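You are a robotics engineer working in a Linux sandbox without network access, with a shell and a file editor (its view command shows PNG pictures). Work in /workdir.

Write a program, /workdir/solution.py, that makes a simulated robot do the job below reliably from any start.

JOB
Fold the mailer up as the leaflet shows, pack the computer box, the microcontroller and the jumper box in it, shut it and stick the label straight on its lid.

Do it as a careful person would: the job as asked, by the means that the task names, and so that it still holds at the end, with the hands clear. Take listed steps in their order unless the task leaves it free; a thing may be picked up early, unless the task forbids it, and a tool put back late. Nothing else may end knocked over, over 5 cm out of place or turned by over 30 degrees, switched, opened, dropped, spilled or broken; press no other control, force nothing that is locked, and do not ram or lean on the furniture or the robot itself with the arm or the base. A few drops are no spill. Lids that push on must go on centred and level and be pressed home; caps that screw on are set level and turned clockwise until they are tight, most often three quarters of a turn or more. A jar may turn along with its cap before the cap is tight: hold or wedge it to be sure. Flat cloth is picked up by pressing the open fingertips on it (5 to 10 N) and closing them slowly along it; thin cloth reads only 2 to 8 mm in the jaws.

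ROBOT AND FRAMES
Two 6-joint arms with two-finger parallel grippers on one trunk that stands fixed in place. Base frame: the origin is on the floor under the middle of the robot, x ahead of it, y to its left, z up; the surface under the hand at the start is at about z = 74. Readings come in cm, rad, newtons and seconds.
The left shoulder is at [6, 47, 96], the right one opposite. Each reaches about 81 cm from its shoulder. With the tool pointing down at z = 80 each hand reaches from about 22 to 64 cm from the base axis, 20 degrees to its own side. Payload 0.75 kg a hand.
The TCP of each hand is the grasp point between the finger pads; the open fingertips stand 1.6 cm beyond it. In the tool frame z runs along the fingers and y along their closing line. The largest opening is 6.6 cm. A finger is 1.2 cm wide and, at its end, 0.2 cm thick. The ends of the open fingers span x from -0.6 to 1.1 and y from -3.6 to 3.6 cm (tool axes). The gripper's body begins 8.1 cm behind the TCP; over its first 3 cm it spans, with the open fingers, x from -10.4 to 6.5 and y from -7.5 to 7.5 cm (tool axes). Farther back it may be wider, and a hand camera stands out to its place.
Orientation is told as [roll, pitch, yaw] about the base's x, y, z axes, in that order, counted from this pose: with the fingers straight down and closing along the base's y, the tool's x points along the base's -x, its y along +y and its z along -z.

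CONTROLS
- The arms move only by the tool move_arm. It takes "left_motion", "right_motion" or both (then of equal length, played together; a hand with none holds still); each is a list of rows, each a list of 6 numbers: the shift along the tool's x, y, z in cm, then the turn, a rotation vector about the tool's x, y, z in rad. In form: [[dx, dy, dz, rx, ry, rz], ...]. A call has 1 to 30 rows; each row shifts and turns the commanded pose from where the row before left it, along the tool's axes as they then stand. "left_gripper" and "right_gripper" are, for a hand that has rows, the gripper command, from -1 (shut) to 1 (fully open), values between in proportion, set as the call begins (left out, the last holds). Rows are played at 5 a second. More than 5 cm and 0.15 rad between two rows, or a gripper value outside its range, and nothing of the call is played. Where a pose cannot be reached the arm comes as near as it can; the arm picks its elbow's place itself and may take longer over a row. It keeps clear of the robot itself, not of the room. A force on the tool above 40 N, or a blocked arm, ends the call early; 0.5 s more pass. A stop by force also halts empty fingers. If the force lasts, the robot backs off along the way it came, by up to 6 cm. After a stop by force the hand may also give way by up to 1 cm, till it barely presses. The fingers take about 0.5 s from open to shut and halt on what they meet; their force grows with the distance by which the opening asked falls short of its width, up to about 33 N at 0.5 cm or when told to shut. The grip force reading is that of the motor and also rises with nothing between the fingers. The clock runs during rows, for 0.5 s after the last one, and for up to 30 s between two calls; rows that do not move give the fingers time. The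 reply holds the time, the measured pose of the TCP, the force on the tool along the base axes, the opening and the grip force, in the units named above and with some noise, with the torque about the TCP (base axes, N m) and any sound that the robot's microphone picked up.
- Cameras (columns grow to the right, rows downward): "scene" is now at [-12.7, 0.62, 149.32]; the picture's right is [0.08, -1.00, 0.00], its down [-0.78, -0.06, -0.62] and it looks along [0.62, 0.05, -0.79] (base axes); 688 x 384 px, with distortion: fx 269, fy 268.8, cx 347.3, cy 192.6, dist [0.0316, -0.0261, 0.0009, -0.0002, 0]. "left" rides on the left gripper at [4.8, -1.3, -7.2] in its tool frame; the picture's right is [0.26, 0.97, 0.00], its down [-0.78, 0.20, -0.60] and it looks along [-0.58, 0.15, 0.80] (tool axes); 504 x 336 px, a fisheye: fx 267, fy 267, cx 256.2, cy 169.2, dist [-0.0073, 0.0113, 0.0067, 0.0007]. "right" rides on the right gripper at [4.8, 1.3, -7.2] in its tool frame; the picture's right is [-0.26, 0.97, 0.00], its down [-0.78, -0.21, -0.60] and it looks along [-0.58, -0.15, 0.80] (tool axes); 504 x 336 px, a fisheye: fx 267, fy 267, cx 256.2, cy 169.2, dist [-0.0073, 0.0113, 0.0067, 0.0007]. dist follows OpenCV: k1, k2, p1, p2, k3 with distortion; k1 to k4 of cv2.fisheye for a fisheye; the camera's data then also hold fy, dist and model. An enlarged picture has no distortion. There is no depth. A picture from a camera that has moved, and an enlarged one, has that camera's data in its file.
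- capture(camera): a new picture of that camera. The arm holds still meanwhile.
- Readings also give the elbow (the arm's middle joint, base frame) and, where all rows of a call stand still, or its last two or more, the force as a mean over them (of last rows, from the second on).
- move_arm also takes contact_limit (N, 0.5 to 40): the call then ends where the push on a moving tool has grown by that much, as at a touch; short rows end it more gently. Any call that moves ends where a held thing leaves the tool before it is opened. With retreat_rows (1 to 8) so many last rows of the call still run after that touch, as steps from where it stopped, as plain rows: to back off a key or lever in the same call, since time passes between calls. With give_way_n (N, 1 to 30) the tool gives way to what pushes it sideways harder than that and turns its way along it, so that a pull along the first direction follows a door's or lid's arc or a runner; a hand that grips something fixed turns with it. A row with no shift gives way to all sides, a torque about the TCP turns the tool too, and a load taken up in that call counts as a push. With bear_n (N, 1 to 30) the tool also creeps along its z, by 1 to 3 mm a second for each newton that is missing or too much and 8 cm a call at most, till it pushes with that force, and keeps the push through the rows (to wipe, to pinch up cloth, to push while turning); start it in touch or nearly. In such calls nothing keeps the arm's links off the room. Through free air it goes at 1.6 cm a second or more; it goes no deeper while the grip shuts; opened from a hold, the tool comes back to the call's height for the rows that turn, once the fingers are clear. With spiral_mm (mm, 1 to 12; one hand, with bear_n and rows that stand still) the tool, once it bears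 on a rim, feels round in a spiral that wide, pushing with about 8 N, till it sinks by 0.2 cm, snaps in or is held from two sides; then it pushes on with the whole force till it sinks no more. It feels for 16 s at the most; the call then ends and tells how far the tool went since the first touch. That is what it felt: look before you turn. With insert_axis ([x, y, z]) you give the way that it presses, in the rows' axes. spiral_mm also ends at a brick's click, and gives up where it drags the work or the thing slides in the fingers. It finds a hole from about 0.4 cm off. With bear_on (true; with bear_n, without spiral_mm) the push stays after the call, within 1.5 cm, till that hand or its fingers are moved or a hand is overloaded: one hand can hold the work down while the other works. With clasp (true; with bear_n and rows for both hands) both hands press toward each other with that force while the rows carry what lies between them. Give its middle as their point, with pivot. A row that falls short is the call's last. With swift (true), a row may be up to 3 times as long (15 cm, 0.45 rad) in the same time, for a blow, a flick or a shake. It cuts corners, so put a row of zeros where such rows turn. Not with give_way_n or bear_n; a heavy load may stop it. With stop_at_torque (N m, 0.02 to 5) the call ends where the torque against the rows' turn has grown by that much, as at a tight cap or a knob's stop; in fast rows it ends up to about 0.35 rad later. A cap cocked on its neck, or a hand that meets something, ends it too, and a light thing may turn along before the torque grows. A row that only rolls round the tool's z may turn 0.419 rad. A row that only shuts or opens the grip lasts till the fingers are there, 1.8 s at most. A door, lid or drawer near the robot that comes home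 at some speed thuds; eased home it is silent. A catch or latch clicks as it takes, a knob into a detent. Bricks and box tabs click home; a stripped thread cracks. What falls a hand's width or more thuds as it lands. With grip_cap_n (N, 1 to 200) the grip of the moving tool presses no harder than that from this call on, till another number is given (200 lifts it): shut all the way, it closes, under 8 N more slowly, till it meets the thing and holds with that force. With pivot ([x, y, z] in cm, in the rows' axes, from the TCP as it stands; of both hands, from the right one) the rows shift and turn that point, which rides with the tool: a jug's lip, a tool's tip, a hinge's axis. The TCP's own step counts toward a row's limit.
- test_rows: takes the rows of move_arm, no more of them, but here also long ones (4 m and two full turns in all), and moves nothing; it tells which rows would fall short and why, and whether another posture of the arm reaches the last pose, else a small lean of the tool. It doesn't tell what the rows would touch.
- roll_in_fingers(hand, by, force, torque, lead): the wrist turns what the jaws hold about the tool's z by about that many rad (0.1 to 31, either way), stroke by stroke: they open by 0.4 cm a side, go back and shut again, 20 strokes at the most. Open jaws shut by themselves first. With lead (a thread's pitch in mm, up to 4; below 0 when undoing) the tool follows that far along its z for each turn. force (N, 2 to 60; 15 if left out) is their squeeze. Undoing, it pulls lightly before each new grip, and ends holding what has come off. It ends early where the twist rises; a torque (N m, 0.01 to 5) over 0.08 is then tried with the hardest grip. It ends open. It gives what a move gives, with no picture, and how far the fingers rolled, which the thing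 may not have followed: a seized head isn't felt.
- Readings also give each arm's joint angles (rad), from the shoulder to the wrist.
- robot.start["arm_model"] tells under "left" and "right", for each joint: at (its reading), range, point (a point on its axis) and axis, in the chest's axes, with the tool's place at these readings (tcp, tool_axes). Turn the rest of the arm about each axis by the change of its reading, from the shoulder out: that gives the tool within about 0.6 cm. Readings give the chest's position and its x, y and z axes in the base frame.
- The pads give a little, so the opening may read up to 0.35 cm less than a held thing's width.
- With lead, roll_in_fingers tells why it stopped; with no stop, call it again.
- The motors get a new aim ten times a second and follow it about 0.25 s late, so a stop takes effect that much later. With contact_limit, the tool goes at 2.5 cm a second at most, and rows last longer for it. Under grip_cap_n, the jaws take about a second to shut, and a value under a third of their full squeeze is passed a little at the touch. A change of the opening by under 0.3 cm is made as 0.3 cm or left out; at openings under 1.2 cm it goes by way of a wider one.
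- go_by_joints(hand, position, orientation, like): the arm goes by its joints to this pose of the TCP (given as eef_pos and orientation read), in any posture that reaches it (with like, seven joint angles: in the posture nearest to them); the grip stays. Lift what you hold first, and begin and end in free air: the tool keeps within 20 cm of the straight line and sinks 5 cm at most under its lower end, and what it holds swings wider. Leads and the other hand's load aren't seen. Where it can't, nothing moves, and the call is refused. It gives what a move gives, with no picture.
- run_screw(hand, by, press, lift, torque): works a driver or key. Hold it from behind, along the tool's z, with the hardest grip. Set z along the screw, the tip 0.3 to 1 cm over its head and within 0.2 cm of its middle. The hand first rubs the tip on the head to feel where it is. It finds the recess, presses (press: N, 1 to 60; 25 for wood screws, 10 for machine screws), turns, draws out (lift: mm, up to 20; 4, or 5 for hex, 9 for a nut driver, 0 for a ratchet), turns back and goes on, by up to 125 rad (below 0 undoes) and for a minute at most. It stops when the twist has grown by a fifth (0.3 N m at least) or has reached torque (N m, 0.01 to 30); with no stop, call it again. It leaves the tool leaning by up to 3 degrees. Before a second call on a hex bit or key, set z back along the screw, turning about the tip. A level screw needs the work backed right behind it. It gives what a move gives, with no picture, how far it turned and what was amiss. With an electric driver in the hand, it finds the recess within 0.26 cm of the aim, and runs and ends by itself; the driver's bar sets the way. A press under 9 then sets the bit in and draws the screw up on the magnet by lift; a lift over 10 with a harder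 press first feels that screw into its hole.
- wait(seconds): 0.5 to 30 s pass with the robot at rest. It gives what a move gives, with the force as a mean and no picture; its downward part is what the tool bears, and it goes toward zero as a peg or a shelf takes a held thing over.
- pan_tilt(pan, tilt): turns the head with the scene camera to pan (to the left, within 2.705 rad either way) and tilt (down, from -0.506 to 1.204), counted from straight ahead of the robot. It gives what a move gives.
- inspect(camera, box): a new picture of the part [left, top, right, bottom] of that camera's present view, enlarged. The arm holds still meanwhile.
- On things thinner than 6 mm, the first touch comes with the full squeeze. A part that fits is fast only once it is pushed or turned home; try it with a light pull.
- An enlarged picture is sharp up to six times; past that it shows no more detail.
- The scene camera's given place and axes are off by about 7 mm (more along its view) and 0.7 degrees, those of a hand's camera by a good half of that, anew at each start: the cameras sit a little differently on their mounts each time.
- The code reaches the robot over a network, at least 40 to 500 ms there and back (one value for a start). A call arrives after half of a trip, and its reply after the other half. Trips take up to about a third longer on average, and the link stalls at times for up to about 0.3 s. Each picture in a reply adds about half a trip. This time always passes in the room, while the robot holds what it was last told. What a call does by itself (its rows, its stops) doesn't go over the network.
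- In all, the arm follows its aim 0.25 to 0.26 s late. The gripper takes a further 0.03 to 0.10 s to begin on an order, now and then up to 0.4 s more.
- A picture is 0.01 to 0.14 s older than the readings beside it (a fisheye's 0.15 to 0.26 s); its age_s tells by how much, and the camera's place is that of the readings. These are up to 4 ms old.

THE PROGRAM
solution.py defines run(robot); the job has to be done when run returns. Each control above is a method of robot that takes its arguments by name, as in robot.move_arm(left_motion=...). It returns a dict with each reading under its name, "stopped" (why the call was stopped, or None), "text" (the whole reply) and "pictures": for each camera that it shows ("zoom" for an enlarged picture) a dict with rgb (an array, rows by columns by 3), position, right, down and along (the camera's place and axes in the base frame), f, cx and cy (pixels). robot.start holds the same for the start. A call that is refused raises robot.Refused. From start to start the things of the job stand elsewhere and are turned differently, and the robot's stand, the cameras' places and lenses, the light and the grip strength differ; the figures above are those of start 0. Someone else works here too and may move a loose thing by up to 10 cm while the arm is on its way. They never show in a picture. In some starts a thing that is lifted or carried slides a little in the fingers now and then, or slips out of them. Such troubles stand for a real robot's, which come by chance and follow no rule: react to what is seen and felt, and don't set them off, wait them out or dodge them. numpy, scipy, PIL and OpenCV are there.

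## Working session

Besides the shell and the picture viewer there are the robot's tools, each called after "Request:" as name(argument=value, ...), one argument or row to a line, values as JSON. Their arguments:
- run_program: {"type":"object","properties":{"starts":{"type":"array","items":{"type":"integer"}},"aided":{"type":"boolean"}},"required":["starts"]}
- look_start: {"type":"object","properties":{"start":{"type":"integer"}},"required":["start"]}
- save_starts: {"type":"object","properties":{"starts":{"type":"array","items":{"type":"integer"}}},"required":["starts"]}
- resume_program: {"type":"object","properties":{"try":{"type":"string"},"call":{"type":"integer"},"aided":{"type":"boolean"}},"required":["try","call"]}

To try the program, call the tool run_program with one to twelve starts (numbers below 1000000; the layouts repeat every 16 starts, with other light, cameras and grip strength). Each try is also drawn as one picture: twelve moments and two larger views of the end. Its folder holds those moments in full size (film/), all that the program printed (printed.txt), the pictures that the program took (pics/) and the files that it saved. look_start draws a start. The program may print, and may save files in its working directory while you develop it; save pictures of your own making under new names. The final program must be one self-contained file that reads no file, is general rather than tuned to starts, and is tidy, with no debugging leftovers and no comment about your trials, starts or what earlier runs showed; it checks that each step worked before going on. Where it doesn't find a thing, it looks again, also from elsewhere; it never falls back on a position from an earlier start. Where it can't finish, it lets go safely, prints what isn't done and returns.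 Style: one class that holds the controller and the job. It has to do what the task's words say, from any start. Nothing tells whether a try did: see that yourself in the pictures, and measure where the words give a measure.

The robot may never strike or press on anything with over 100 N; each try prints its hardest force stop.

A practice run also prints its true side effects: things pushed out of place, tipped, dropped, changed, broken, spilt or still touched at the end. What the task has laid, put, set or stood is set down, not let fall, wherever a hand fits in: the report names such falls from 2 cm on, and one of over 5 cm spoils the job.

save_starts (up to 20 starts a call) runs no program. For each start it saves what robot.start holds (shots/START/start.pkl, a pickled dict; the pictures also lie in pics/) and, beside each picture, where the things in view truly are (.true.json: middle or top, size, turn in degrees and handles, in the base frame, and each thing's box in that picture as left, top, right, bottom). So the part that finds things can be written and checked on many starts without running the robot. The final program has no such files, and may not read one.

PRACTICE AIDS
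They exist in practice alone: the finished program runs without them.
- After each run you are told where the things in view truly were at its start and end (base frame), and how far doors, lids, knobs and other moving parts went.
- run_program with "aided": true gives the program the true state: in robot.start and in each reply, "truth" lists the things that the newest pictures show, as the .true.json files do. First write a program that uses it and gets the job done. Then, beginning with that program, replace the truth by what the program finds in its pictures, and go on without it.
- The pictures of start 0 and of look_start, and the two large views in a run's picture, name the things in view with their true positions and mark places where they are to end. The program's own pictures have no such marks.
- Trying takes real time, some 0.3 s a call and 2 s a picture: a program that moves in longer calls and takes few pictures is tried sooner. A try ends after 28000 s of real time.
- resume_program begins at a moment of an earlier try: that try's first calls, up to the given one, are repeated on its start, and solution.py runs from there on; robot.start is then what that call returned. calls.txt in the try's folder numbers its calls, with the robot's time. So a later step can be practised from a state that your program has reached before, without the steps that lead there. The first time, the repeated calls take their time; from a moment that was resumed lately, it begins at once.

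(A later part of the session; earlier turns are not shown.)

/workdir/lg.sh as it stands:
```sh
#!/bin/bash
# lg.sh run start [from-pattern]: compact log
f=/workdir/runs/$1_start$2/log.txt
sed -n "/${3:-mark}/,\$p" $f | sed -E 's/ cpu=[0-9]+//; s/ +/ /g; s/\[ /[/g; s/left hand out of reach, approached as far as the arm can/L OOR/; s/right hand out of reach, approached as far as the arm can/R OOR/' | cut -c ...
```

Request:
run_program(
  starts=[0,1,2,3,7,10,12,13,14,15],
  aided=true,
)

```text
start 0: the program ran to its end; ended at 647 s after 310 calls; force stops 0; side effects: none; picture: runs/077_start0/film.png
truly, at the start (base frame, cm): mailer middle [29.5, -3.5, 74.1], turned -97.0 degrees; computer box middle [44.5, 16.0, 74.8], turned -68.0 degrees; mailer inside top [29.9, -3.6, 74.3], turned -97.0 degrees; microcontroller middle [27.9, -30.6, 74.8], turned -17.0 degrees; jumper box middle [59.0, 16.8, 74.8], turned -118.0 degrees; label middle [41.1, -26.2, 81.6], turned -89.0 degrees; mailer left outer wall middle [31.1, 8.4, 74.1], turned to -0.0 degrees (shut 90.0, open 0.0); mailer left wall top middle [31.5, 11.9, 74.1], turned to 0.0 degrees (shut 90.0, open 0.0); mailer left inner wall middle [31.9, 15.3, 74.1], turned to 0.0 degrees (shut 90.0, open 0.0); mailer left back ear middle [39.5, 6.3, 74.1], turned to 0.0 degrees (shut 90.0, open 0.0); mailer left front ear middle [22.3, 8.5, 74.1], turned to -0.0 degrees (shut 90.0, open 0.0); mailer back wall middle [38.3, -4.6, 74.1], turned to -0.0 degrees (shut 90.0, open 0.0); mailer left lid wing middle [48.2, 4.2, 74.1], turned to 0.0 degrees (shut 90.0, open 0.0); mailer front wall middle [20.8, -2.4, 74.1], turned to 0.0 degrees (shut 90.0, open 0.0); mailer right outer wall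 middle [28.0, -15.4, 74.1], turned to -0.0 degrees (shut 90.0, open 0.0); mailer lid middle [46.9, -5.7, 74.1], turned to -0.0 degrees (shut 90.0, open 0.0)
truly, at the end (base frame, cm): mailer middle [32.6, -1.1, 74.1], turned -94.0 degrees; computer box middle [50.6, 17.4, 74.8], turned -69.0 degrees; mailer inside top [33.0, -1.1, 74.3], turned -94.0 degrees; microcontroller middle [27.9, -30.6, 74.8], turned -17.0 degrees; jumper box middle [59.3, 21.9, 74.8], turned -96.0 degrees; label middle [41.1, -26.2, 81.6], turned -89.0 degrees; white frame sheet middle [33.5, 32.0, 75.4], turned -92.0 degrees; sheet rest middle [39.0, 32.0, 74.6], turned -90.0 degrees; brown spacer sheet middle [44.5, 32.0, 75.4], turned -91.0 degrees; mailer right inner wall middle [31.2, -20.0, 74.2], turned to 0.1 degrees (shut 90.0, open 0.0); mailer right lid wing middle [38.5, -11.6, 85.9], turned to -1.0 degrees (shut 90.0, open 0.0); mailer left wall top middle [33.6, 11.6, 79.4], turned to 34.1 degrees (shut 90.0, open 0.0); red thumb nut middle [37.5, -47.8, 79.3], turned -90.0 degrees; brass thumb nut middle [28.5, 44.2, 75.4], turned 90.0 degrees; label feeder middle [47.2, -26.2, 77.7], turned -89.0 degrees; mailer left lid wing middle [39.9, 8.4, 85.9], turned to 1.1 degrees (shut 90.0, open 0.0)
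truly, parts that move: mailer left outer wall turns from 90 (shut) to 0 (open) degrees: -0 at the start, -0.1 to 90.5 on the way, 51.9 at the end; mailer left wall top turns from 90 (shut) to 0 (open) degrees: 0 at the start, -0.2 to 60.6 on the way, 34.1 at the end; mailer left inner wall turns from 90 (shut) to 0 (open) degrees: 0 at the start, 0 to 139.1 on the way, 79.1 at the end; mailer left back ear turns from 90 (shut) to 0 (open) degrees: 0 at the start, -26.7 to 145.4 on the way, 86.4 at the end; mailer left front ear turns from 90 (shut) to 0 (open) degrees: -0 at the start, -26.9 to 164.3 on the way, 88 at the end; mailer back wall turns from 90 (shut) to 0 (open) degrees: -0 at the start, -0 to 142.2 on the way, 85.2 at the end; mailer left lid wing turns from 90 (shut) to 0 (open) degrees: 0 at the start, 0 to 12.6 on the way, 1.1 at the end; mailer front wall turns from 90 (shut) to 0 (open) degrees: 0 at the start, 0 to 110.4 on the way, 84.3 at the end

start 1: the program ran to its end; ended at 843 s after 413 calls; force stops 0; side effects: none; picture: runs/077_start1/film.png
truly, at the start (base frame, cm): mailer middle [34.2, -3.4, 74.1], turned -108.0 degrees; computer box middle [50.5, 10.4, 74.8], turned -82.0 degrees; mailer inside top [34.6, -3.5, 74.3], turned -108.0 degrees; microcontroller middle [40.4, -33.8, 74.8], turned -27.0 degrees; jumper box middle [60.7, 13.7, 74.8], turned 8.0 degrees; label middle [48.8, -32.9, 81.6], turned -89.0 degrees; mailer right back ear middle [39.2, -16.5, 74.1], turned to -0.0 degrees (shut 90.0, open 0.0); mailer left outer wall middle [37.9, 8.0, 74.1], turned to 0.0 degrees (shut 90.0, open 0.0); mailer right wall top middle [29.6, -18.2, 74.2], turned to 0.0 degrees (shut 90.0, open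 0.0); mailer right inner wall middle [28.5, -21.4, 74.2], turned to 0.0 degrees (shut 90.0, open 0.0); mailer left front ear middle [29.3, 9.7, 74.1], turned to -0.0 degrees (shut 90.0, open 0.0); mailer left wall top middle [38.9, 11.4, 74.1], turned to 0.0 degrees (shut 90.0, open 0.0); mailer right outer wall middle [30.6, -14.8, 74.2], turned to 0.0 degrees (shut 90.0, open 0.0); mailer left inner wall middle [40.0, 14.6, 74.1], turned to 0.0 degrees (shut 90.0, open 0.0); mailer right lid wing middle [47.9, -18.2, 74.1], turned to 0.0 degrees (shut 90.0, open 0.0); mailer left back ear middle [45.8, 4.5, 74.2], turned to 0.0 degrees (shut 90.0, open 0.0)
truly, at the end (base frame, cm): mailer middle [34.2, -0.8, 74.1], turned -93.0 degrees; computer box middle [51.9, 12.7, 74.8], turned -81.0 degrees; mailer inside top [34.6, -0.8, 74.3], turned -93.0 degrees; microcontroller middle [40.6, -36.1, 74.8], turned -27.0 degrees; jumper box middle [60.7, 13.7, 74.8], turned 8.0 degrees; label middle [48.8, -32.9, 81.6], turned -89.0 degrees; white frame sheet middle [38.5, 27.0, 75.4], turned -92.0 degrees; brass thumb nut middle [33.5, 39.2, 75.4], turned 90.0 degrees; mailer right wall top middle [33.5, -13.5, 79.5], turned to 34.5 degrees (shut 90.0, open 0.0); mailer right lid wing middle [39.7, -11.2, 86.0], turned to -3.3 degrees (shut 90.0, open 0.0); brass thumb nut middle [33.5, 43.4, 75.4], turned 90.0 degrees; sheet rest middle [44.0, 27.0, 74.6], turned -90.0 degrees; mailer right inner wall middle [33.6, -10.6, 80.9], turned to 72.4 degrees (shut 90.0, open 0.0); mailer left lid wing middle [40.6, 8.9, 86.0], turned to 3.9 degrees (shut 90.0, open 0.0); peg strip middle [33.5, 45.5, 74.7], turned -90.0 degrees; mailer right outer wall middle [33.6, -11.6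, 76.6], turned to 51.7 degrees (shut 90.0, open 0.0)
truly, parts that move: mailer right back ear turns from 90 (shut) to 0 (open) degrees: -0 at the start, -19.6 to 149.6 on the way, 89.1 at the end; mailer left outer wall turns from 90 (shut) to 0 (open) degrees: 0 at the start, 0 to 90.6 on the way, 89.6 at the end; mailer right wall top turns from 90 (shut) to 0 (open) degrees: 0 at the start, -0.3 to 60.7 on the way, 34.5 at the end; mailer right inner wall turns from 90 (shut) to 0 (open) degrees: 0 at the start, 0 to 124.1 on the way, 72.4 at the end; mailer left front ear turns from 90 (shut) to 0 (open) degrees: -0 at the start, -26.4 to 164.3 on the way, 89.5 at the end; mailer left wall top turns from 90 (shut) to 0 (open) degrees: 0 at the start, 0 to 98.2 on the way, 91.8 at the end; mailer right outer wall turns from 90 (shut) to 0 (open) degrees: 0 at the start, -0.4 to 90.5 on the way, 51.7 at the end; mailer left inner wall turns from 90 (shut) to 0 (open) degrees: 0 at the start, 0 to 109.8 on the way, 87.5 at the end

start 2: the program ran to its end; ended at 1105 s after 539 calls; force stops 0; side effects: none; picture: runs/077_start2/film.png
truly, at the start (base frame, cm): mailer middle [32.1, 2.5, 74.1], turned -82.0 degrees; computer box middle [44.6, 26.9, 74.8], turned -83.0 degrees; mailer inside top [32.5, 2.5, 74.3], turned -82.0 degrees; microcontroller middle [23.3, -20.9, 74.8], turned 33.0 degrees; jumper box middle [55.4, 31.6, 74.8], turned -22.0 degrees; label middle [42.2, -17.6, 81.6], turned -82.0 degrees; mailer right outer wall middle [33.7, -9.4, 74.1], turned to -0.0 degrees (shut 90.0, open 0.0); mailer right wall top middle [34.2, -12.9, 74.1], turned to 0.0 degrees (shut 90.0, open 0.0); mailer right inner wall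 middle [34.7, -16.3, 74.1], turned to 0.0 degrees (shut 90.0, open 0.0); mailer left lid wing middle [48.0, 14.8, 74.1], turned to 0.0 degrees (shut 90.0, open 0.0); mailer left back ear middle [39.2, 14.5, 74.1], turned to 0.0 degrees (shut 90.0, open 0.0); mailer right front ear middle [25.0, -9.6, 74.1], turned to -0.0 degrees (shut 90.0, open 0.0); mailer right back ear middle [42.2, -7.2, 74.1], turned to 0.0 degrees (shut 90.0, open 0.0); label feeder middle [48.2, -16.7, 77.7], turned -82.0 degrees; mailer left inner wall middle [29.5, 21.2, 74.1], turned to 0.0 degrees (shut 90.0, open 0.0); brown spacer sheet middle [44.5, 42.0, 75.4], turned -91.0 degrees
truly, at the end (base frame, cm): mailer middle [34.1, 9.0, 74.1], turned -95.0 degrees; jumper box middle [36.2, 14.3, 76.8], turned 175.0 degrees; label middle [42.2, -17.6, 81.6], turned -82.0 degrees; red thumb nut middle [37.5, -37.8, 79.3], turned -90.0 degrees; white frame sheet middle [33.5, 42.0, 75.4], turned -92.0 degrees; sheet rest middle [39.0, 42.0, 74.6], turned -90.0 degrees; mailer left wall top middle [34.9, 17.4, 80.5], turned to 87.4 degrees (shut 90.0, open 0.0); brown spacer sheet middle [44.5, 42.0, 75.4], turned -91.0 degrees; scorched cell middle [47.0, -30.0, 75.9], turned -90.0 degrees; mailer left outer wall middle [34.9, 17.8, 77.3], turned to 89.6 degrees (shut 90.0, open 0.0); battery case lid middle [37.5, -44.0, 79.7], turned -90.0 degrees; mailer left lid wing middle [34.9, 16.7, 77.9], turned to 89.1 degrees (shut 90.0, open 0.0); mailer left inner wall middle [34.8, 17.1, 77.4], turned to 91.9 degrees (shut 90.0, open 0.0); label feeder middle [48.2, -16.7, 77.7], turned -82.0 degrees; battery case middle [37.5, -44.0, 77.2], turned -90.0 degrees; green kit board middle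 [37.5, -44.0, 74.8], turned -90.0 degrees
truly, parts that move: mailer right outer wall turns from 90 (shut) to 0 (open) degrees: -0 at the start, -0.2 to 90.5 on the way, 89.6 at the end; mailer right wall top turns from 90 (shut) to 0 (open) degrees: 0 at the start, -0.3 to 98.6 on the way, 93.2 at the end; mailer right inner wall turns from 90 (shut) to 0 (open) degrees: 0 at the start, -0.1 to 109.9 on the way, 86.1 at the end; mailer left lid wing turns from 90 (shut) to 0 (open) degrees: 0 at the start, 0 to 157.8 on the way, 89.1 at the end; mailer left back ear turns from 90 (shut) to 0 (open) degrees: 0 at the start, -27 to 142.5 on the way, 89.5 at the end; mailer right front ear turns from 90 (shut) to 0 (open) degrees: -0 at the start, -22.2 to 151.1 on the way, 89.5 at the end; mailer right back ear turns from 90 (shut) to 0 (open) degrees: 0 at the start, -19.9 to 149 on the way, 89.5 at the end; mailer left inner wall turns from 90 (shut) to 0 (open) degrees: 0 at the start, 0 to 110.6 on the way, 91.9 at the end

start 3: the program ran to its end; ended at 85 s after 67 calls; force stops 0; side effects: none; picture: runs/077_start3/film.png
truly, at the start (base frame, cm): mailer middle [34.5, -0.3, 74.1], turned -94.0 degrees; computer box middle [49.2, 21.6, 74.8], turned -86.0 degrees; mailer inside top [34.9, -0.3, 74.3], turned -94.0 degrees; microcontroller middle [29.3, -25.9, 74.8], turned 1.0 degrees; jumper box middle [62.8, 24.2, 74.8], turned -38.0 degrees; label middle [47.9, -23.3, 81.6], turned -80.0 degrees; mailer left wall top middle [35.7, 15.2, 74.1], turned to 0.0 degrees (shut 90.0, open 0.0); mailer left outer wall middle [35.4, 11.7, 74.1], turned to -0.0 degrees (shut 90.0, open 0.0); mailer left inner wall middle [35.9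, 18.6, 74.1], turned to 0.0 degrees (shut 90.0, open 0.0); mailer left back ear middle [44.0, 10.0, 74.1], turned to 0.0 degrees (shut 90.0, open 0.0); mailer left front ear middle [26.7, 11.4, 74.1], turned to -0.0 degrees (shut 90.0, open 0.0); mailer right inner wall middle [33.1, -19.1, 74.1], turned to 0.0 degrees (shut 90.0, open 0.0); mailer right wall top middle [33.4, -15.7, 74.1], turned to 0.0 degrees (shut 90.0, open 0.0); mailer right outer wall middle [33.6, -12.2, 74.1], turned to -0.0 degrees (shut 90.0, open 0.0); mailer left lid wing middle [52.7, 8.4, 74.1], turned to 0.0 degrees (shut 90.0, open 0.0); mailer back wall middle [43.3, -0.9, 74.1], turned to -0.0 degrees (shut 90.0, open 0.0)
truly, at the end (base frame, cm): mailer middle [34.5, -0.3, 74.1], turned -94.0 degrees; computer box middle [48.6, 21.5, 76.8], turned -87.0 degrees; mailer inside top [34.9, -0.3, 74.3], turned -94.0 degrees; microcontroller middle [29.3, -25.9, 74.8], turned 1.0 degrees; jumper box middle [62.8, 24.2, 74.8], turned -38.0 degrees; label middle [47.9, -23.3, 81.6], turned -80.0 degrees; white frame sheet middle [38.5, 37.0, 75.4], turned -92.0 degrees; red thumb nut middle [42.5, -42.8, 79.3], turned -90.0 degrees; mailer right inner wall middle [33.1, -19.1, 74.1], turned to 0.0 degrees (shut 90.0, open 0.0); mailer left inner wall middle [35.9, 18.6, 74.1], turned to 0.0 degrees (shut 90.0, open 0.0); sheet rest middle [44.0, 37.0, 74.6], turned -90.0 degrees; mailer right wall top middle [33.4, -15.7, 74.1], turned to 0.0 degrees (shut 90.0, open 0.0); mailer left wall top middle [35.7, 15.2, 74.1], turned to 0.0 degrees (shut 90.0, open 0.0); battery case lid middle [42.5, -49.0, 79.7], turned -90.0 degrees; brass thumb nut middle [33.5, 49.2, 75.4], turned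 90.0 degrees; mailer right outer wall middle [33.6, -12.2, 74.1], turned to -0.0 degrees (shut 90.0, open 0.0)
truly, parts that move: mailer left wall top turns from 90 (shut) to 0 (open) degrees: 0 at the start, 0 to 0 on the way, 0 at the end; mailer left outer wall turns from 90 (shut) to 0 (open) degrees: -0 at the start, -0 to -0 on the way, -0 at the end; mailer left inner wall turns from 90 (shut) to 0 (open) degrees: 0 at the start, 0 to 0 on the way, 0 at the end; mailer left back ear turns from 90 (shut) to 0 (open) degrees: 0 at the start, 0 to 0 on the way, 0 at the end; mailer left front ear turns from 90 (shut) to 0 (open) degrees: -0 at the start, -0 to -0 on the way, -0 at the end; mailer right inner wall turns from 90 (shut) to 0 (open) degrees: 0 at the start, 0 to 0 on the way, 0 at the end; mailer right wall top turns from 90 (shut) to 0 (open) degrees: 0 at the start, 0 to 0 on the way, 0 at the end; mailer right outer wall turns from 90 (shut) to 0 (open) degrees: -0 at the start, -0 to -0 on the way, -0 at the end

start 7: the program ran to its end; ended at 1382 s after 577 calls; force stops 0; side effects: parcel label is still touched; picture: runs/077_start7/film.png
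truly, at the start (base frame, cm): mailer middle [30.6, 3.9, 74.1], turned -78.0 degrees; computer box middle [43.0, 26.5, 74.8], turned -76.0 degrees; mailer inside top [31.0, 4.0, 74.3], turned -78.0 degrees; microcontroller middle [32.8, -21.9, 74.8], turned 1.0 degrees; jumper box middle [54.9, 25.5, 74.8], turned -138.0 degrees; label middle [39.8, -16.7, 81.6], turned -95.0 degrees; label feeder middle [45.9, -17.2, 77.7], turned -95.0 degrees; mailer right wall top middle [33.9, -11.3, 74.1], turned to 0.0 degrees (shut 90.0, open 0.0); mailer right inner wall middle [34.6, -14.6, 74.1], turned to 0.0 degrees (shut 90.0, open 0.0); mailer right outer wall middle [33.2, -7.8, 74.1], turned to -0.0 degrees (shut 90.0, open 0.0); mailer left outer wall middle [28.1, 15.6, 74.1], turned to -0.0 degrees (shut 90.0, open 0.0); mailer left back ear middle [36.8, 16.5, 74.1], turned to 0.0 degrees (shut 90.0, open 0.0); mailer left wall top middle [27.4, 19.0, 74.1], turned to 0.0 degrees (shut 90.0, open 0.0); mailer right front ear middle [24.5, -8.7, 74.1], turned to -0.0 degrees (shut 90.0, open 0.0); mailer left inner wall middle [26.7, 22.4, 74.1], turned to 0.0 degrees (shut 90.0, open 0.0); mailer right back ear middle [41.4, -5.1, 74.1], turned to 0.0 degrees (shut 90.0, open 0.0)
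truly, at the end (base frame, cm): mailer middle [33.4, 8.8, 74.1], turned -96.0 degrees; label middle [32.7, -27.8, 87.5], turned -40.0 degrees; red thumb nut middle [37.5, -37.8, 79.3], turned -90.0 degrees; white frame sheet middle [33.5, 42.0, 75.4], turned -92.0 degrees; sheet rest middle [39.0, 42.0, 74.6], turned -90.0 degrees; mailer left wall top middle [34.4, 17.3, 80.5], turned to 89.9 degrees (shut 90.0, open 0.0); label feeder middle [45.9, -17.2, 77.7], turned -95.0 degrees; brown spacer sheet middle [44.5, 42.0, 75.4], turned -91.0 degrees; scorched cell middle [47.0, -30.0, 75.9], turned -90.0 degrees; mailer left outer wall middle [34.4, 17.6, 77.3], turned to 89.6 degrees (shut 90.0, open 0.0); battery case lid middle [37.5, -44.0, 79.7], turned -90.0 degrees; mailer left lid wing middle [34.4, 16.5, 77.9], turned to 89.1 degrees (shut 90.0, open 0.0); mailer left inner wall middle [34.3, 16.9, 77.4], turned to 89.5 degrees (shut 90.0, open 0.0); cell middle [47.0, -35.0, 75.9], turned -90.0 degrees; battery case middle [37.5, -44.0, 77.2], turned -90.0 degrees; green kit board middle [37.5, -44.0, 74.8], turned -90.0 degrees
truly, parts that move: mailer right wall top turns from 90 (shut) to 0 (open) degrees: 0 at the start, -0.2 to 98.6 on the way, 93.5 at the end; mailer right inner wall turns from 90 (shut) to 0 (open) degrees: 0 at the start, -0.1 to 109.8 on the way, 85.9 at the end; mailer right outer wall turns from 90 (shut) to 0 (open) degrees: -0 at the start, -0 to 90.5 on the way, 89.6 at the end; mailer left outer wall turns from 90 (shut) to 0 (open) degrees: -0 at the start, -0 to 91.4 on the way, 89.6 at the end; mailer left back ear turns from 90 (shut) to 0 (open) degrees: 0 at the start, -26.3 to 148 on the way, 89.5 at the end; mailer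 left wall top turns from 90 (shut) to 0 (open) degrees: 0 at the start, -0.4 to 97.5 on the way, 89.9 at the end; mailer right front ear turns from 90 (shut) to 0 (open) degrees: -0 at the start, -20.5 to 163.3 on the way, 89.7 at the end; mailer left inner wall turns from 90 (shut) to 0 (open) degrees: 0 at the start, 0 to 111.1 on the way, 89.5 at the end

start 10: the program ran to its end; ended at 800 s after 405 calls; force stops 0; side effects: none; picture: runs/077_start10/film.png
truly, at the start (base frame, cm): mailer middle [27.0, 6.2, 74.1], turned -110.0 degrees; computer box middle [59.7, 32.0, 74.8], turned -79.0 degrees; mailer inside top [27.4, 6.1, 74.3], turned -110.0 degrees; microcontroller middle [28.3, -19.5, 74.8], turned -22.0 degrees; jumper box middle [58.5, 8.5, 74.8], turned 130.0 degrees; label middle [43.7, -17.4, 81.6], turned -85.0 degrees; mailer right back ear middle [31.3, -7.1, 74.1], turned to 0.0 degrees (shut 90.0, open 0.0); mailer left inner wall middle [33.5, 24.0, 74.1], turned to 0.0 degrees (shut 90.0, open 0.0); mailer left wall top middle [32.3, 20.8, 74.1], turned to 0.0 degrees (shut 90.0, open 0.0); mailer right lid wing middle [39.9, -9.2, 74.1], turned to 0.0 degrees (shut 90.0, open 0.0); mailer left outer wall middle [31.1, 17.5, 74.1], turned to -0.0 degrees (shut 90.0, open 0.0); mailer left back ear middle [38.9, 13.6, 74.1], turned to 0.0 degrees (shut 90.0, open 0.0); label feeder middle [49.8, -16.9, 77.7], turned -85.0 degrees; mailer right outer wall middle [22.8, -5.0, 74.1], turned to -0.0 degrees (shut 90.0, open 0.0); mailer right wall top middle [21.6, -8.3, 74.1], turned to 0.0 degrees (shut 90.0, open 0.0); mailer back wall middle [35.3, 3.2, 74.1], turned to -0.0 degrees (shut 90.0, open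 0.0)
truly, at the end (base frame, cm): mailer middle [33.8, 9.7, 74.1], turned -96.0 degrees; computer box middle [59.7, 32.0, 74.8], turned -79.0 degrees; mailer inside top [34.2, 9.7, 74.3], turned -96.0 degrees; microcontroller middle [28.3, -19.5, 74.8], turned -22.0 degrees; jumper box middle [61.0, 16.9, 74.8], turned 130.0 degrees; label middle [43.7, -17.4, 81.6], turned -85.0 degrees; red thumb nut middle [37.5, -37.8, 79.3], turned -90.0 degrees; white frame sheet middle [33.5, 42.0, 75.4], turned -92.0 degrees; mailer left lid wing middle [40.6, 19.1, 86.0], turned to 0.9 degrees (shut 90.0, open 0.0); mailer left wall top middle [34.7, 18.2, 80.5], turned to 86.3 degrees (shut 90.0, open 0.0); sheet rest middle [39.0, 42.0, 74.6], turned -90.0 degrees; mailer left front ear middle [31.6, 18.5, 77.1], turned to 89.5 degrees (shut 90.0, open 0.0); mailer left outer wall middle [34.7, 18.5, 77.3], turned to 89.6 degrees (shut 90.0, open 0.0); brown spacer sheet middle [44.5, 42.0, 75.4], turned -91.0 degrees; mailer left inner wall middle [34.6, 17.8, 77.4], turned to 93.1 degrees (shut 90.0, open 0.0); scorched cell middle [47.0, -30.1, 75.9], turned -90.0 degrees
truly, parts that move: mailer right back ear turns from 90 (shut) to 0 (open) degrees: 0 at the start, -20 to 148.8 on the way, 88.5 at the end; mailer left inner wall turns from 90 (shut) to 0 (open) degrees: 0 at the start, -0.1 to 110.3 on the way, 93.1 at the end; mailer left wall top turns from 90 (shut) to 0 (open) degrees: 0 at the start, -0.2 to 88.3 on the way, 86.3 at the end; mailer right lid wing turns from 90 (shut) to 0 (open) degrees: 0 at the start, -9.9 to 0 on the way, -5.8 at the end; mailer left outer wall turns from 90 (shut) to 0 (open) degrees: -0 at the start, -0.1 to 90.4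 on the way, 89.6 at the end; mailer left back ear turns from 90 (shut) to 0 (open) degrees: 0 at the start, -26.9 to 141.5 on the way, 89.5 at the end; mailer right outer wall turns from 90 (shut) to 0 (open) degrees: -0 at the start, -0.1 to 90.5 on the way, 51.6 at the end; mailer right wall top turns from 90 (shut) to 0 (open) degrees: 0 at the start, -0.4 to 60.1 on the way, 32.7 at the end

start 12: the program ran to its end; ended at 238 s after 153 calls; force stops 0; side effects: none; picture: runs/077_start12/film.png
truly, at the start (base frame, cm): mailer middle [30.0, -12.3, 74.1], turned -88.0 degrees; computer box middle [44.0, 10.6, 74.8], turned -100.0 degrees; mailer inside top [30.4, -12.3, 74.3], turned -88.0 degrees; microcontroller middle [32.5, -36.2, 74.8], turned -4.0 degrees; jumper box middle [57.4, 8.3, 74.8], turned -175.0 degrees; label middle [43.5, -33.3, 81.6], turned -87.0 degrees; label feeder middle [49.6, -32.9, 77.7], turned -87.0 degrees; scorched cell middle [47.0, -45.1, 75.9], turned -90.0 degrees; red thumb nut middle [37.5, -52.8, 79.3], turned -90.0 degrees; cell middle [47.0, -50.1, 75.9], turned -90.0 degrees; mailer left wall top middle [29.3, 3.2, 74.1], turned to 0.0 degrees (shut 90.0, open 0.0); mailer left outer wall middle [29.5, -0.3, 74.1], turned to -0.0 degrees (shut 90.0, open 0.0); mailer left inner wall middle [29.2, 6.6, 74.1], turned to 0.0 degrees (shut 90.0, open 0.0); mailer right inner wall middle [30.8, -31.2, 74.1], turned to 0.0 degrees (shut 90.0, open 0.0); mailer right back ear middle [39.1, -22.9, 74.1], turned to 0.0 degrees (shut 90.0, open 0.0); mailer right lid wing middle [47.9, -21.6, 74.1], turned to 0.0 degrees (shut 90.0, open 0.0)
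truly, at the end (base frame, cm): mailer middle [33.9, -4.4, 74.2], turned -96.0 degrees; computer box middle [57.1, 16.2, 74.8], turned 174.0 degrees; mailer inside top [34.3, -4.4, 74.3], turned -96.0 degrees; microcontroller middle [32.5, -36.2, 74.8], turned -4.0 degrees; jumper box middle [57.6, 8.8, 74.8], turned 179.0 degrees; label middle [43.5, -33.3, 81.6], turned -87.0 degrees; white frame sheet middle [33.5, 27.0, 75.4], turned -92.0 degrees; sheet rest middle [39.0, 27.0, 74.6], turned -90.0 degrees; mailer right inner wall middle [32.1, -23.2, 74.2], turned to 0.0 degrees (shut 90.0, open 0.0); brass thumb nut middle [28.5, 39.2, 75.4], turned 90.0 degrees; brown spacer sheet middle [44.5, 27.0, 75.4], turned -91.0 degrees; mailer right wall top middle [32.4, -19.8, 74.2], turned to -0.0 degrees (shut 90.0, open 0.0); mailer left inner wall middle [35.8, 14.4, 74.2], turned to 0.1 degrees (shut 90.0, open 0.0); brass thumb nut middle [28.5, 43.4, 75.4], turned 90.0 degrees; label feeder middle [49.6, -32.9, 77.7], turned -87.0 degrees; mailer right outer wall middle [32.7, -16.4, 74.2], turned to 0.0 degrees (shut 90.0, open 0.0)
truly, parts that move: mailer left wall top turns from 90 (shut) to 0 (open) degrees: 0 at the start, -0.2 to 0 on the way, -0.1 at the end; mailer left outer wall turns from 90 (shut) to 0 (open) degrees: -0 at the start, -0 to 0.2 on the way, 0 at the end; mailer left inner wall turns from 90 (shut) to 0 (open) degrees: 0 at the start, 0 to 0.2 on the way, 0.1 at the end; mailer right inner wall turns from 90 (shut) to 0 (open) degrees: 0 at the start, 0 to 0.5 on the way, 0 at the end; mailer right back ear turns from 90 (shut) to 0 (open) degrees: 0 at the start, 0 to 0.1 on the way, 0.1 at the end; mailer right lid wing turns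 from 90 (shut) to 0 (open) degrees: 0 at the start, 0 to 0.2 on the way, 0.2 at the end; mailer right wall top turns from 90 (shut) to 0 (open) degrees: 0 at the start, -0.4 to 0 on the way, -0 at the end; mailer right outer wall turns from 90 (shut) to 0 (open) degrees: -0 at the start, -0.1 to 0.1 on the way, 0 at the end

start 13: the program ran to its end; ended at 951 s after 407 calls; force stops 0; side effects: none; picture: runs/077_start13/film.png
truly, at the start (base frame, cm): mailer middle [34.6, 10.3, 74.1], turned -112.0 degrees; computer box middle [51.8, 25.7, 74.8], turned -92.0 degrees; mailer inside top [34.9, 10.1, 74.3], turned -112.0 degrees; microcontroller middle [38.6, -13.5, 74.8], turned 17.0 degrees; jumper box middle [60.6, 31.6, 74.8], turned -67.0 degrees; label middle [48.6, -16.9, 81.6], turned -90.0 degrees; mailer left outer wall middle [39.1, 21.4, 74.1], turned to -0.0 degrees (shut 90.0, open 0.0); mailer left wall top middle [40.4, 24.6, 74.1], turned to 0.0 degrees (shut 90.0, open 0.0); mailer left front ear middle [30.7, 23.7, 74.1], turned to -0.0 degrees (shut 90.0, open 0.0); mailer left inner wall middle [41.7, 27.8, 74.1], turned to 0.0 degrees (shut 90.0, open 0.0); mailer left back ear middle [46.7, 17.2, 74.1], turned to 0.0 degrees (shut 90.0, open 0.0); mailer front wall middle [26.4, 13.6, 74.1], turned to 0.0 degrees (shut 90.0, open 0.0); mailer back wall middle [42.7, 6.9, 74.1], turned to -0.0 degrees (shut 90.0, open 0.0); mailer right inner wall middle [27.4, -7.3, 74.1], turned to 0.0 degrees (shut 90.0, open 0.0); mailer right wall top middle [28.7, -4.1, 74.1], turned to 0.0 degrees (shut 90.0, open 0.0); mailer right back ear middle [38.4, -3.2, 74.1], turned to 0.0 degrees (shut 90.0, open 0.0)
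truly, at the end (base frame, cm): mailer middle [35.0, 9.8, 74.1], turned -92.0 degrees; computer box middle [35.3, 12.0, 75.1], turned -2.0 degrees; mailer inside top [35.4, 9.8, 74.3], turned -92.0 degrees; microcontroller middle [41.9, -15.5, 74.8], turned 82.0 degrees; jumper box middle [60.6, 31.6, 74.8], turned -67.0 degrees; label middle [48.6, -16.9, 81.6], turned -90.0 degrees; white frame sheet middle [38.5, 42.0, 75.4], turned -92.0 degrees; battery case lid middle [42.5, -44.0, 79.7], turned -90.0 degrees; brass thumb nut middle [33.5, 54.2, 75.4], turned 90.0 degrees; sheet rest middle [44.0, 42.0, 74.6], turned -90.0 degrees; battery case middle [42.5, -44.0, 77.2], turned -90.0 degrees; green kit board middle [42.5, -44.0, 74.8], turned -90.0 degrees; brass thumb nut middle [33.5, 58.4, 75.4], turned 90.0 degrees; red thumb nut middle [42.5, -50.2, 79.3], turned -90.0 degrees; mailer left lid wing middle [40.8, 19.6, 86.0], turned to 8.9 degrees (shut 90.0, open 0.0); brown spacer sheet middle [49.5, 42.0, 75.4], turned -91.0 degrees
truly, parts that move: mailer left outer wall turns from 90 (shut) to 0 (open) degrees: -0 at the start, -0 to 91.4 on the way, 89.6 at the end; mailer left wall top turns from 90 (shut) to 0 (open) degrees: 0 at the start, -0.1 to 95.1 on the way, 91.9 at the end; mailer left front ear turns from 90 (shut) to 0 (open) degrees: -0 at the start, -26.5 to 156.9 on the way, 89.5 at the end; mailer left inner wall turns from 90 (shut) to 0 (open) degrees: 0 at the start, 0 to 111 on the way, 87.5 at the end; mailer left back ear turns from 90 (shut) to 0 (open) degrees: 0 at the start, -28.3 to 144 on the way, 89.5 at the end; mailer front wall turns from 90 (shut) to 0 (open) degrees: 0 at the start, 0 to 110.7 on the way, 89.4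 at the end; mailer back wall turns from 90 (shut) to 0 (open) degrees: -0 at the start, -0 to 108.1 on the way, 89.4 at the end; mailer right inner wall turns from 90 (shut) to 0 (open) degrees: 0 at the start, -0.1 to 109.8 on the way, 85.9 at the end

start 14: the program ran to its end; ended at 860 s after 412 calls; force stops 0; side effects: none; picture: runs/077_start14/film.png
truly, at the start (base frame, cm): mailer middle [29.9, 13.1, 74.1], turned -86.0 degrees; computer box middle [43.2, 32.3, 74.8], turned -84.0 degrees; mailer inside top [30.3, 13.1, 74.3], turned -86.0 degrees; microcontroller middle [25.3, -14.7, 74.8], turned 156.0 degrees; jumper box middle [59.2, 36.2, 74.8], turned 134.0 degrees; label middle [41.2, -11.2, 81.6], turned -90.0 degrees; mailer right inner wall middle [31.1, -5.8, 74.1], turned to 0.0 degrees (shut 90.0, open 0.0); mailer right wall top middle [30.9, -2.4, 74.1], turned to 0.0 degrees (shut 90.0, open 0.0); mailer right outer wall middle [30.7, 1.1, 74.1], turned to -0.0 degrees (shut 90.0, open 0.0); mailer right front ear middle [22.0, 1.5, 74.1], turned to -0.0 degrees (shut 90.0, open 0.0); mailer right back ear middle [39.3, 2.7, 74.1], turned to 0.0 degrees (shut 90.0, open 0.0); label feeder middle [47.3, -11.2, 77.7], turned -90.0 degrees; brown spacer sheet middle [44.5, 47.0, 75.4], turned -91.0 degrees; mailer left lid wing middle [46.6, 24.3, 74.1], turned to 0.0 degrees (shut 90.0, open 0.0); sheet rest middle [39.0, 47.0, 74.6], turned -90.0 degrees; mailer left back ear middle [37.7, 24.6, 74.1], turned to 0.0 degrees (shut 90.0, open 0.0)
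truly, at the end (base frame, cm): mailer middle [32.4, 12.1, 74.1], turned -91.0 degrees; computer box middle [51.3, 33.3, 74.8], turned -84.0 degrees; mailer inside top [32.8, 12.1, 74.3], turned -91.0 degrees; microcontroller middle [25.3, -14.7, 74.8], turned 156.0 degrees; jumper box middle [59.2, 36.2, 74.8], turned 134.0 degrees; label middle [41.2, -11.2, 81.6], turned -90.0 degrees; mailer left lid wing middle [39.1, 22.0, 85.9], turned to 2.5 degrees (shut 90.0, open 0.0); red thumb nut middle [37.5, -32.8, 79.3], turned -90.0 degrees; mailer left wall top middle [32.6, 24.9, 79.4], turned to 33.2 degrees (shut 90.0, open 0.0); mailer left inner wall middle [32.6, 21.9, 80.7], turned to 78.4 degrees (shut 90.0, open 0.0); mailer left outer wall middle [32.6, 22.9, 76.6], turned to 51.5 degrees (shut 90.0, open 0.0); white frame sheet middle [33.5, 47.0, 75.4], turned -92.0 degrees; battery case lid middle [37.5, -39.0, 79.7], turned -90.0 degrees; mailer left front ear middle [29.2, 20.7, 77.3], turned to 89.1 degrees (shut 90.0, open 0.0); mailer left back ear middle [36.0, 20.7, 77.4], turned to 85.6 degrees (shut 90.0, open 0.0); scorched cell middle [47.0, -25.1, 75.9], turned -90.0 degrees
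truly, parts that move: mailer right inner wall turns from 90 (shut) to 0 (open) degrees: 0 at the start, 0 to 0.2 on the way, 0 at the end; mailer right wall top turns from 90 (shut) to 0 (open) degrees: 0 at the start, -0.2 to 0.2 on the way, -0 at the end; mailer right outer wall turns from 90 (shut) to 0 (open) degrees: -0 at the start, -0.1 to 1.8 on the way, 0.2 at the end; mailer right front ear turns from 90 (shut) to 0 (open) degrees: -0 at the start, -8.5 to 1.4 on the way, -8.3 at the end; mailer right back ear turns from 90 (shut) to 0 (open) degrees: 0 at the start, -19.6 to 0.1 on the way, -7.8 at the end; mailer left lid wing turns from 90 (shut) to 0 (open) degrees: 0 at the start, 0 to 14.2 on the way, 2.5 at the end; mailer left back ear turns from 90 (shut) to 0 (open) degrees: 0 at the start, -27.4 to 144.2 on the way, 85.6 at the end; mailer left wall top turns from 90 (shut) to 0 (open) degrees: 0 at the start, -0.3 to 60.7 on the way, 33.2 at the end

start 15: the program ran to its end; ended at 880 s after 383 calls; force stops 0; side effects: none; picture: runs/077_start15/film.png
truly, at the start (base frame, cm): mailer middle [33.6, -1.4, 74.1], turned -79.0 degrees; computer box middle [47.6, 20.9, 74.8], turned -79.0 degrees; mailer inside top [34.0, -1.3, 74.3], turned -79.0 degrees; microcontroller middle [40.0, -26.4, 74.8], turned 164.0 degrees; jumper box middle [59.1, 23.4, 74.8], turned -145.0 degrees; label middle [46.2, -22.4, 81.6], turned -81.0 degrees; mailer right outer wall middle [35.9, -13.2, 74.1], turned to -0.0 degrees (shut 90.0, open 0.0); mailer left wall top middle [30.7, 13.8, 74.1], turned to 0.0 degrees (shut 90.0, open 0.0); mailer left inner wall middle [30.1, 17.2, 74.1], turned to 0.0 degrees (shut 90.0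, open 0.0); mailer right wall top middle [36.5, -16.6, 74.1], turned to 0.0 degrees (shut 90.0, open 0.0); mailer right front ear middle [27.2, -13.8, 74.1], turned to -0.0 degrees (shut 90.0, open 0.0); mailer left outer wall middle [31.4, 10.4, 74.1], turned to -0.0 degrees (shut 90.0, open 0.0); mailer right inner wall middle [37.2, -20.0, 74.1], turned to 0.0 degrees (shut 90.0, open 0.0); mailer left back ear middle [40.1, 11.1, 74.1], turned to 0.0 degrees (shut 90.0, open 0.0); mailer right back ear middle [44.2, -10.5, 74.1], turned to 0.0 degrees (shut 90.0, open 0.0); mailer left front ear middle [23.0, 7.8, 74.1], turned to -0.0 degrees (shut 90.0, open 0.0)
truly, at the end (base frame, cm): mailer middle [38.5, -0.5, 79.8], turned -118.0 degrees; computer box middle [52.3, 22.2, 74.8], turned -78.0 degrees; mailer inside top [38.7, -0.5, 79.4], turned -118.0 degrees; microcontroller middle [40.0, -26.4, 74.8], turned 164.0 degrees; jumper box middle [61.6, 24.9, 74.8], turned -146.0 degrees; label middle [46.2, -22.4, 81.5], turned -81.0 degrees; white frame sheet middle [38.5, 37.0, 75.4], turned -92.0 degrees; mailer right inner wall middle [39.0, -16.7, 79.8], turned to 38.1 degrees (shut 90.0, open 0.0); mailer right wall top middle [36.3, -14.7, 79.8], turned to 1.5 degrees (shut 90.0, open 0.0); mailer right outer wall middle [35.3, -11.3, 79.8], turned to 44.2 degrees (shut 90.0, open 0.0); sheet rest middle [44.0, 37.0, 74.6], turned -90.0 degrees; mailer right front ear middle [37.2, -9.4, 82.9], turned to 89.9 degrees (shut 90.0, open 0.0); mailer right lid wing middle [43.3, -14.3, 77.5], turned to -5.2 degrees (shut 90.0, open 0.0); brass thumb nut middle [33.5, 49.2, 75.4], turned 90.0 degrees; brown spacer sheet middle [49.5, 37.0, 75.4], turned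 -91.0 degrees; battery case lid middle [42.5, -49.0, 79.7], turned -90.0 degrees
truly, parts that move: mailer right outer wall turns from 90 (shut) to 0 (open) degrees: -0 at the start, -0.1 to 45.1 on the way, 44.2 at the end; mailer left wall top turns from 90 (shut) to 0 (open) degrees: 0 at the start, -0.2 to 98 on the way, 94.9 at the end; mailer left inner wall turns from 90 (shut) to 0 (open) degrees: 0 at the start, -0.1 to 109 on the way, 85.3 at the end; mailer right wall top turns from 90 (shut) to 0 (open) degrees: 0 at the start, -0.3 to 4.7 on the way, 1.5 at the end; mailer right front ear turns from 90 (shut) to 0 (open) degrees: -0 at the start, -22.6 to 151.8 on the way, 89.9 at the end; mailer left outer wall turns from 90 (shut) to 0 (open) degrees: -0 at the start, -0 to 90.4 on the way, 89.6 at the end; mailer right inner wall turns from 90 (shut) to 0 (open) degrees: 0 at the start, -0.1 to 76.6 on the way, 38.1 at the end; mailer left back ear turns from 90 (shut) to 0 (open) degrees: 0 at the start, -26.9 to 143.6 on the way, 89.5 at the end
```

```bash
cd /workdir && for s in 0 1 2 3 7 10 12 13 14 15; do echo "--- $s"; ./lg.sh 077 $s mark 190 | grep "setback\|BAD\|Not done\|is done\|mark.*end\|limit\|Error" | head -12; done
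```

```text
--- 0
 BAD thing [59.0, 16.8, 74.8] -118.0 0
 BAD thing [59.0, 16.8, 74.8] -118.0 0
 BAD thing [59.3, 21.9, 74.8] -96.0 0
setback: the tabs of a side did not click into their slots
 setback M [32.8, -0.9] -5.0 {}
setback: the tabs of a side did not click into their slots
 setback M [32.7, -1.0] -4.0 {}
Not done: locking the side on the left; folding the ears in on the right; raising the side on the right; locking the side on the right; packing the computer box; packing the microcontroller;
== mark 310 end t=646.6
--- 1
setback: the tabs of a side did not click into their slots
 setback M [34.3, -0.4] -3.0 {}
setback: the tabs of a side did not click into their slots
 setback M [34.2, -0.8] -4.0 {}
Not done: locking the side on the right; packing the computer box; packing the microcontroller; packing the jumper box; folding the left wing; folding the right wing; shutting the lid; stick
== mark 413 end t=842.7
--- 2
 BAD thing [55.4, 31.6, 74.8] -22.0 0
 BAD thing [55.4, 31.6, 74.8] -22.0 0
 BAD thing [55.4, 31.6, 74.8] -22.0 0
 BAD thing [59.8, 31.3, 74.8] -97.0 0
 BAD thing [44.6, 26.9, 74.8] -83.0 0
 BAD thing [51.8, 28.4, 74.8] -82.0 0
 BAD thing [51.8, 28.4, 74.8] -82.0 0
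 BAD thing [51.8, 28.4, 74.8] -82.0 0
 BAD thing [59.8, 31.3, 74.8] -97.0 0
 BAD thing [59.8, 31.3, 74.8] -97.0 0
 BAD place
 BAD place
--- 3
 BAD thing [49.2, 21.6, 74.8] -86.0 0
 BAD thing [62.8, 24.2, 74.8] -38.0 0
 BAD thing [49.2, 21.6, 74.8] -86.0 0
 BAD thing [49.2, 21.6, 74.8] -86.0 0
setback: the computer box is not in the hand
 setback M [34.5, -0.3] -4.0 {}
 BAD thing [48.6, 21.5, 76.8] -87.0 90
 BAD thing [48.6, 21.5, 76.8] -87.0 90
 BAD thing [48.6, 21.5, 76.8] -87.0 90
 BAD thing [48.6, 21.5, 76.8] -87.0 90
setback: the computer box was not found
 setback M [34.5, -0.3] -4.0 {}
--- 7
setback: the fingers missed an ear
 setback M [33.4, 8.4] -9.0 {'Rback ear': -8, 'back': 85, 'Rlid wing': -8}
 BAD thing [51.2, 28.5, 74.8] -75.0 0
setback: the lid did not stay shut
 setback M [33.3, 8.3] -6.0 {}
setback: the right hand cannot reach [31.7 5.7 86. ]
 setback M [33.4, 8.8] -6.0 {'Rwall top': 94}
setback: the label was not found
 setback M [33.4, 8.8] -6.0 {}
Not done: sticking the label on
== mark 577 end t=1381.5
--- 10
setback: the mailer could not be held down
 setback M [33.4, 8.3] -7.0 {}
setback: the tabs of a side did not click into their slots
 setback M [34.4, 8.8] -5.0 {}
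setback: the mailer could not be held down
 setback M [33.8, 9.7] -6.0 {}
Not done: locking the side on the right; packing the computer box; packing the microcontroller; packing the jumper box; folding the left wing; folding the right wing; shutting the lid; stick
== mark 405 end t=800.1
--- 12
 BAD thing [44.0, 10.6, 74.8] -100.0 0
 BAD thing [57.4, 8.3, 74.8] -175.0 0
 BAD thing [44.0, 10.6, 74.8] -100.0 0
 BAD thing [44.0, 10.6, 74.8] -100.0 0
setback: the computer box is not in the hand
 setback M [30.0, -12.3] 2.0 {}
 BAD thing [43.7, 10.6, 74.8] -99.0 0
 BAD thing [43.7, 10.6, 74.8] -99.0 0
 BAD thing [57.1, 16.2, 74.8] 174.0 0
setback: the left hand cannot reach [45.2 5.3 74.6]
 setback M [33.6, -4.7] -5.0 {'Lback ear': 16}
setback: the left hand cannot reach [45.4 5. 74.6]
--- 13
setback: the mailer could not be held down
 setback M [34.9, 9.6] -2.0 {}
 BAD thing [51.8, 25.7, 74.8] -92.0 0
setback: the microcontroller is out of reach
 setback M [35.0, 9.8] -2.0 {}
setback: the microcontroller is out of reach
 setback M [35.0, 9.8] -2.0 {}
Not done: packing the microcontroller; packing the jumper box; folding the left wing; folding the right wing; shutting the lid; sticking the label on
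== mark 407 end t=950.6
--- 14
setback: the fingers missed an ear
 setback M [34.4, 13.1] -4.0 {}
setback: the fingers missed an ear
 setback M [34.1, 13.0] -7.0 {'Rback ear': -8, 'back': 80, 'Rlid wing': -9}
setback: the tabs of a side did not click into their slots
 setback M [32.7, 12.3] -2.0 {}
setback: the tabs of a side did not click into their slots
 setback M [32.4, 12.2] -1.0 {}
Not done: locking the side on the left; folding the ears in on the right; raising the side on the right; locking the side on the right; packing the computer box; packing the microcontroller;
== mark 412 end t=859.8
--- 15
 BAD thing [59.1, 23.4, 74.8] -145.0 0
setback: the left hand did not get to [32.6 8.9 79.4]
 setback M [33.8, 1.4] -8.0 9 {'Lwall top': 93, 'Linner': 86, 'back': 88}
setback: the left hand did not get to [32.6 8.6 79.4]
 setback M [34.4, 1.8] -9.0 19 {'Llid wing': 18, 'lid': 23, 'back': 87}
setback: the tabs of a side did not click into their slots
 setback M [38.5, -0.5] -28.0 90 {}
Not done: locking the side on the right; packing the computer box; packing the microcontroller; packing the jumper box; folding the left wing; folding the right wing; shutting the lid; stick
== mark 383 end t=879.9
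```

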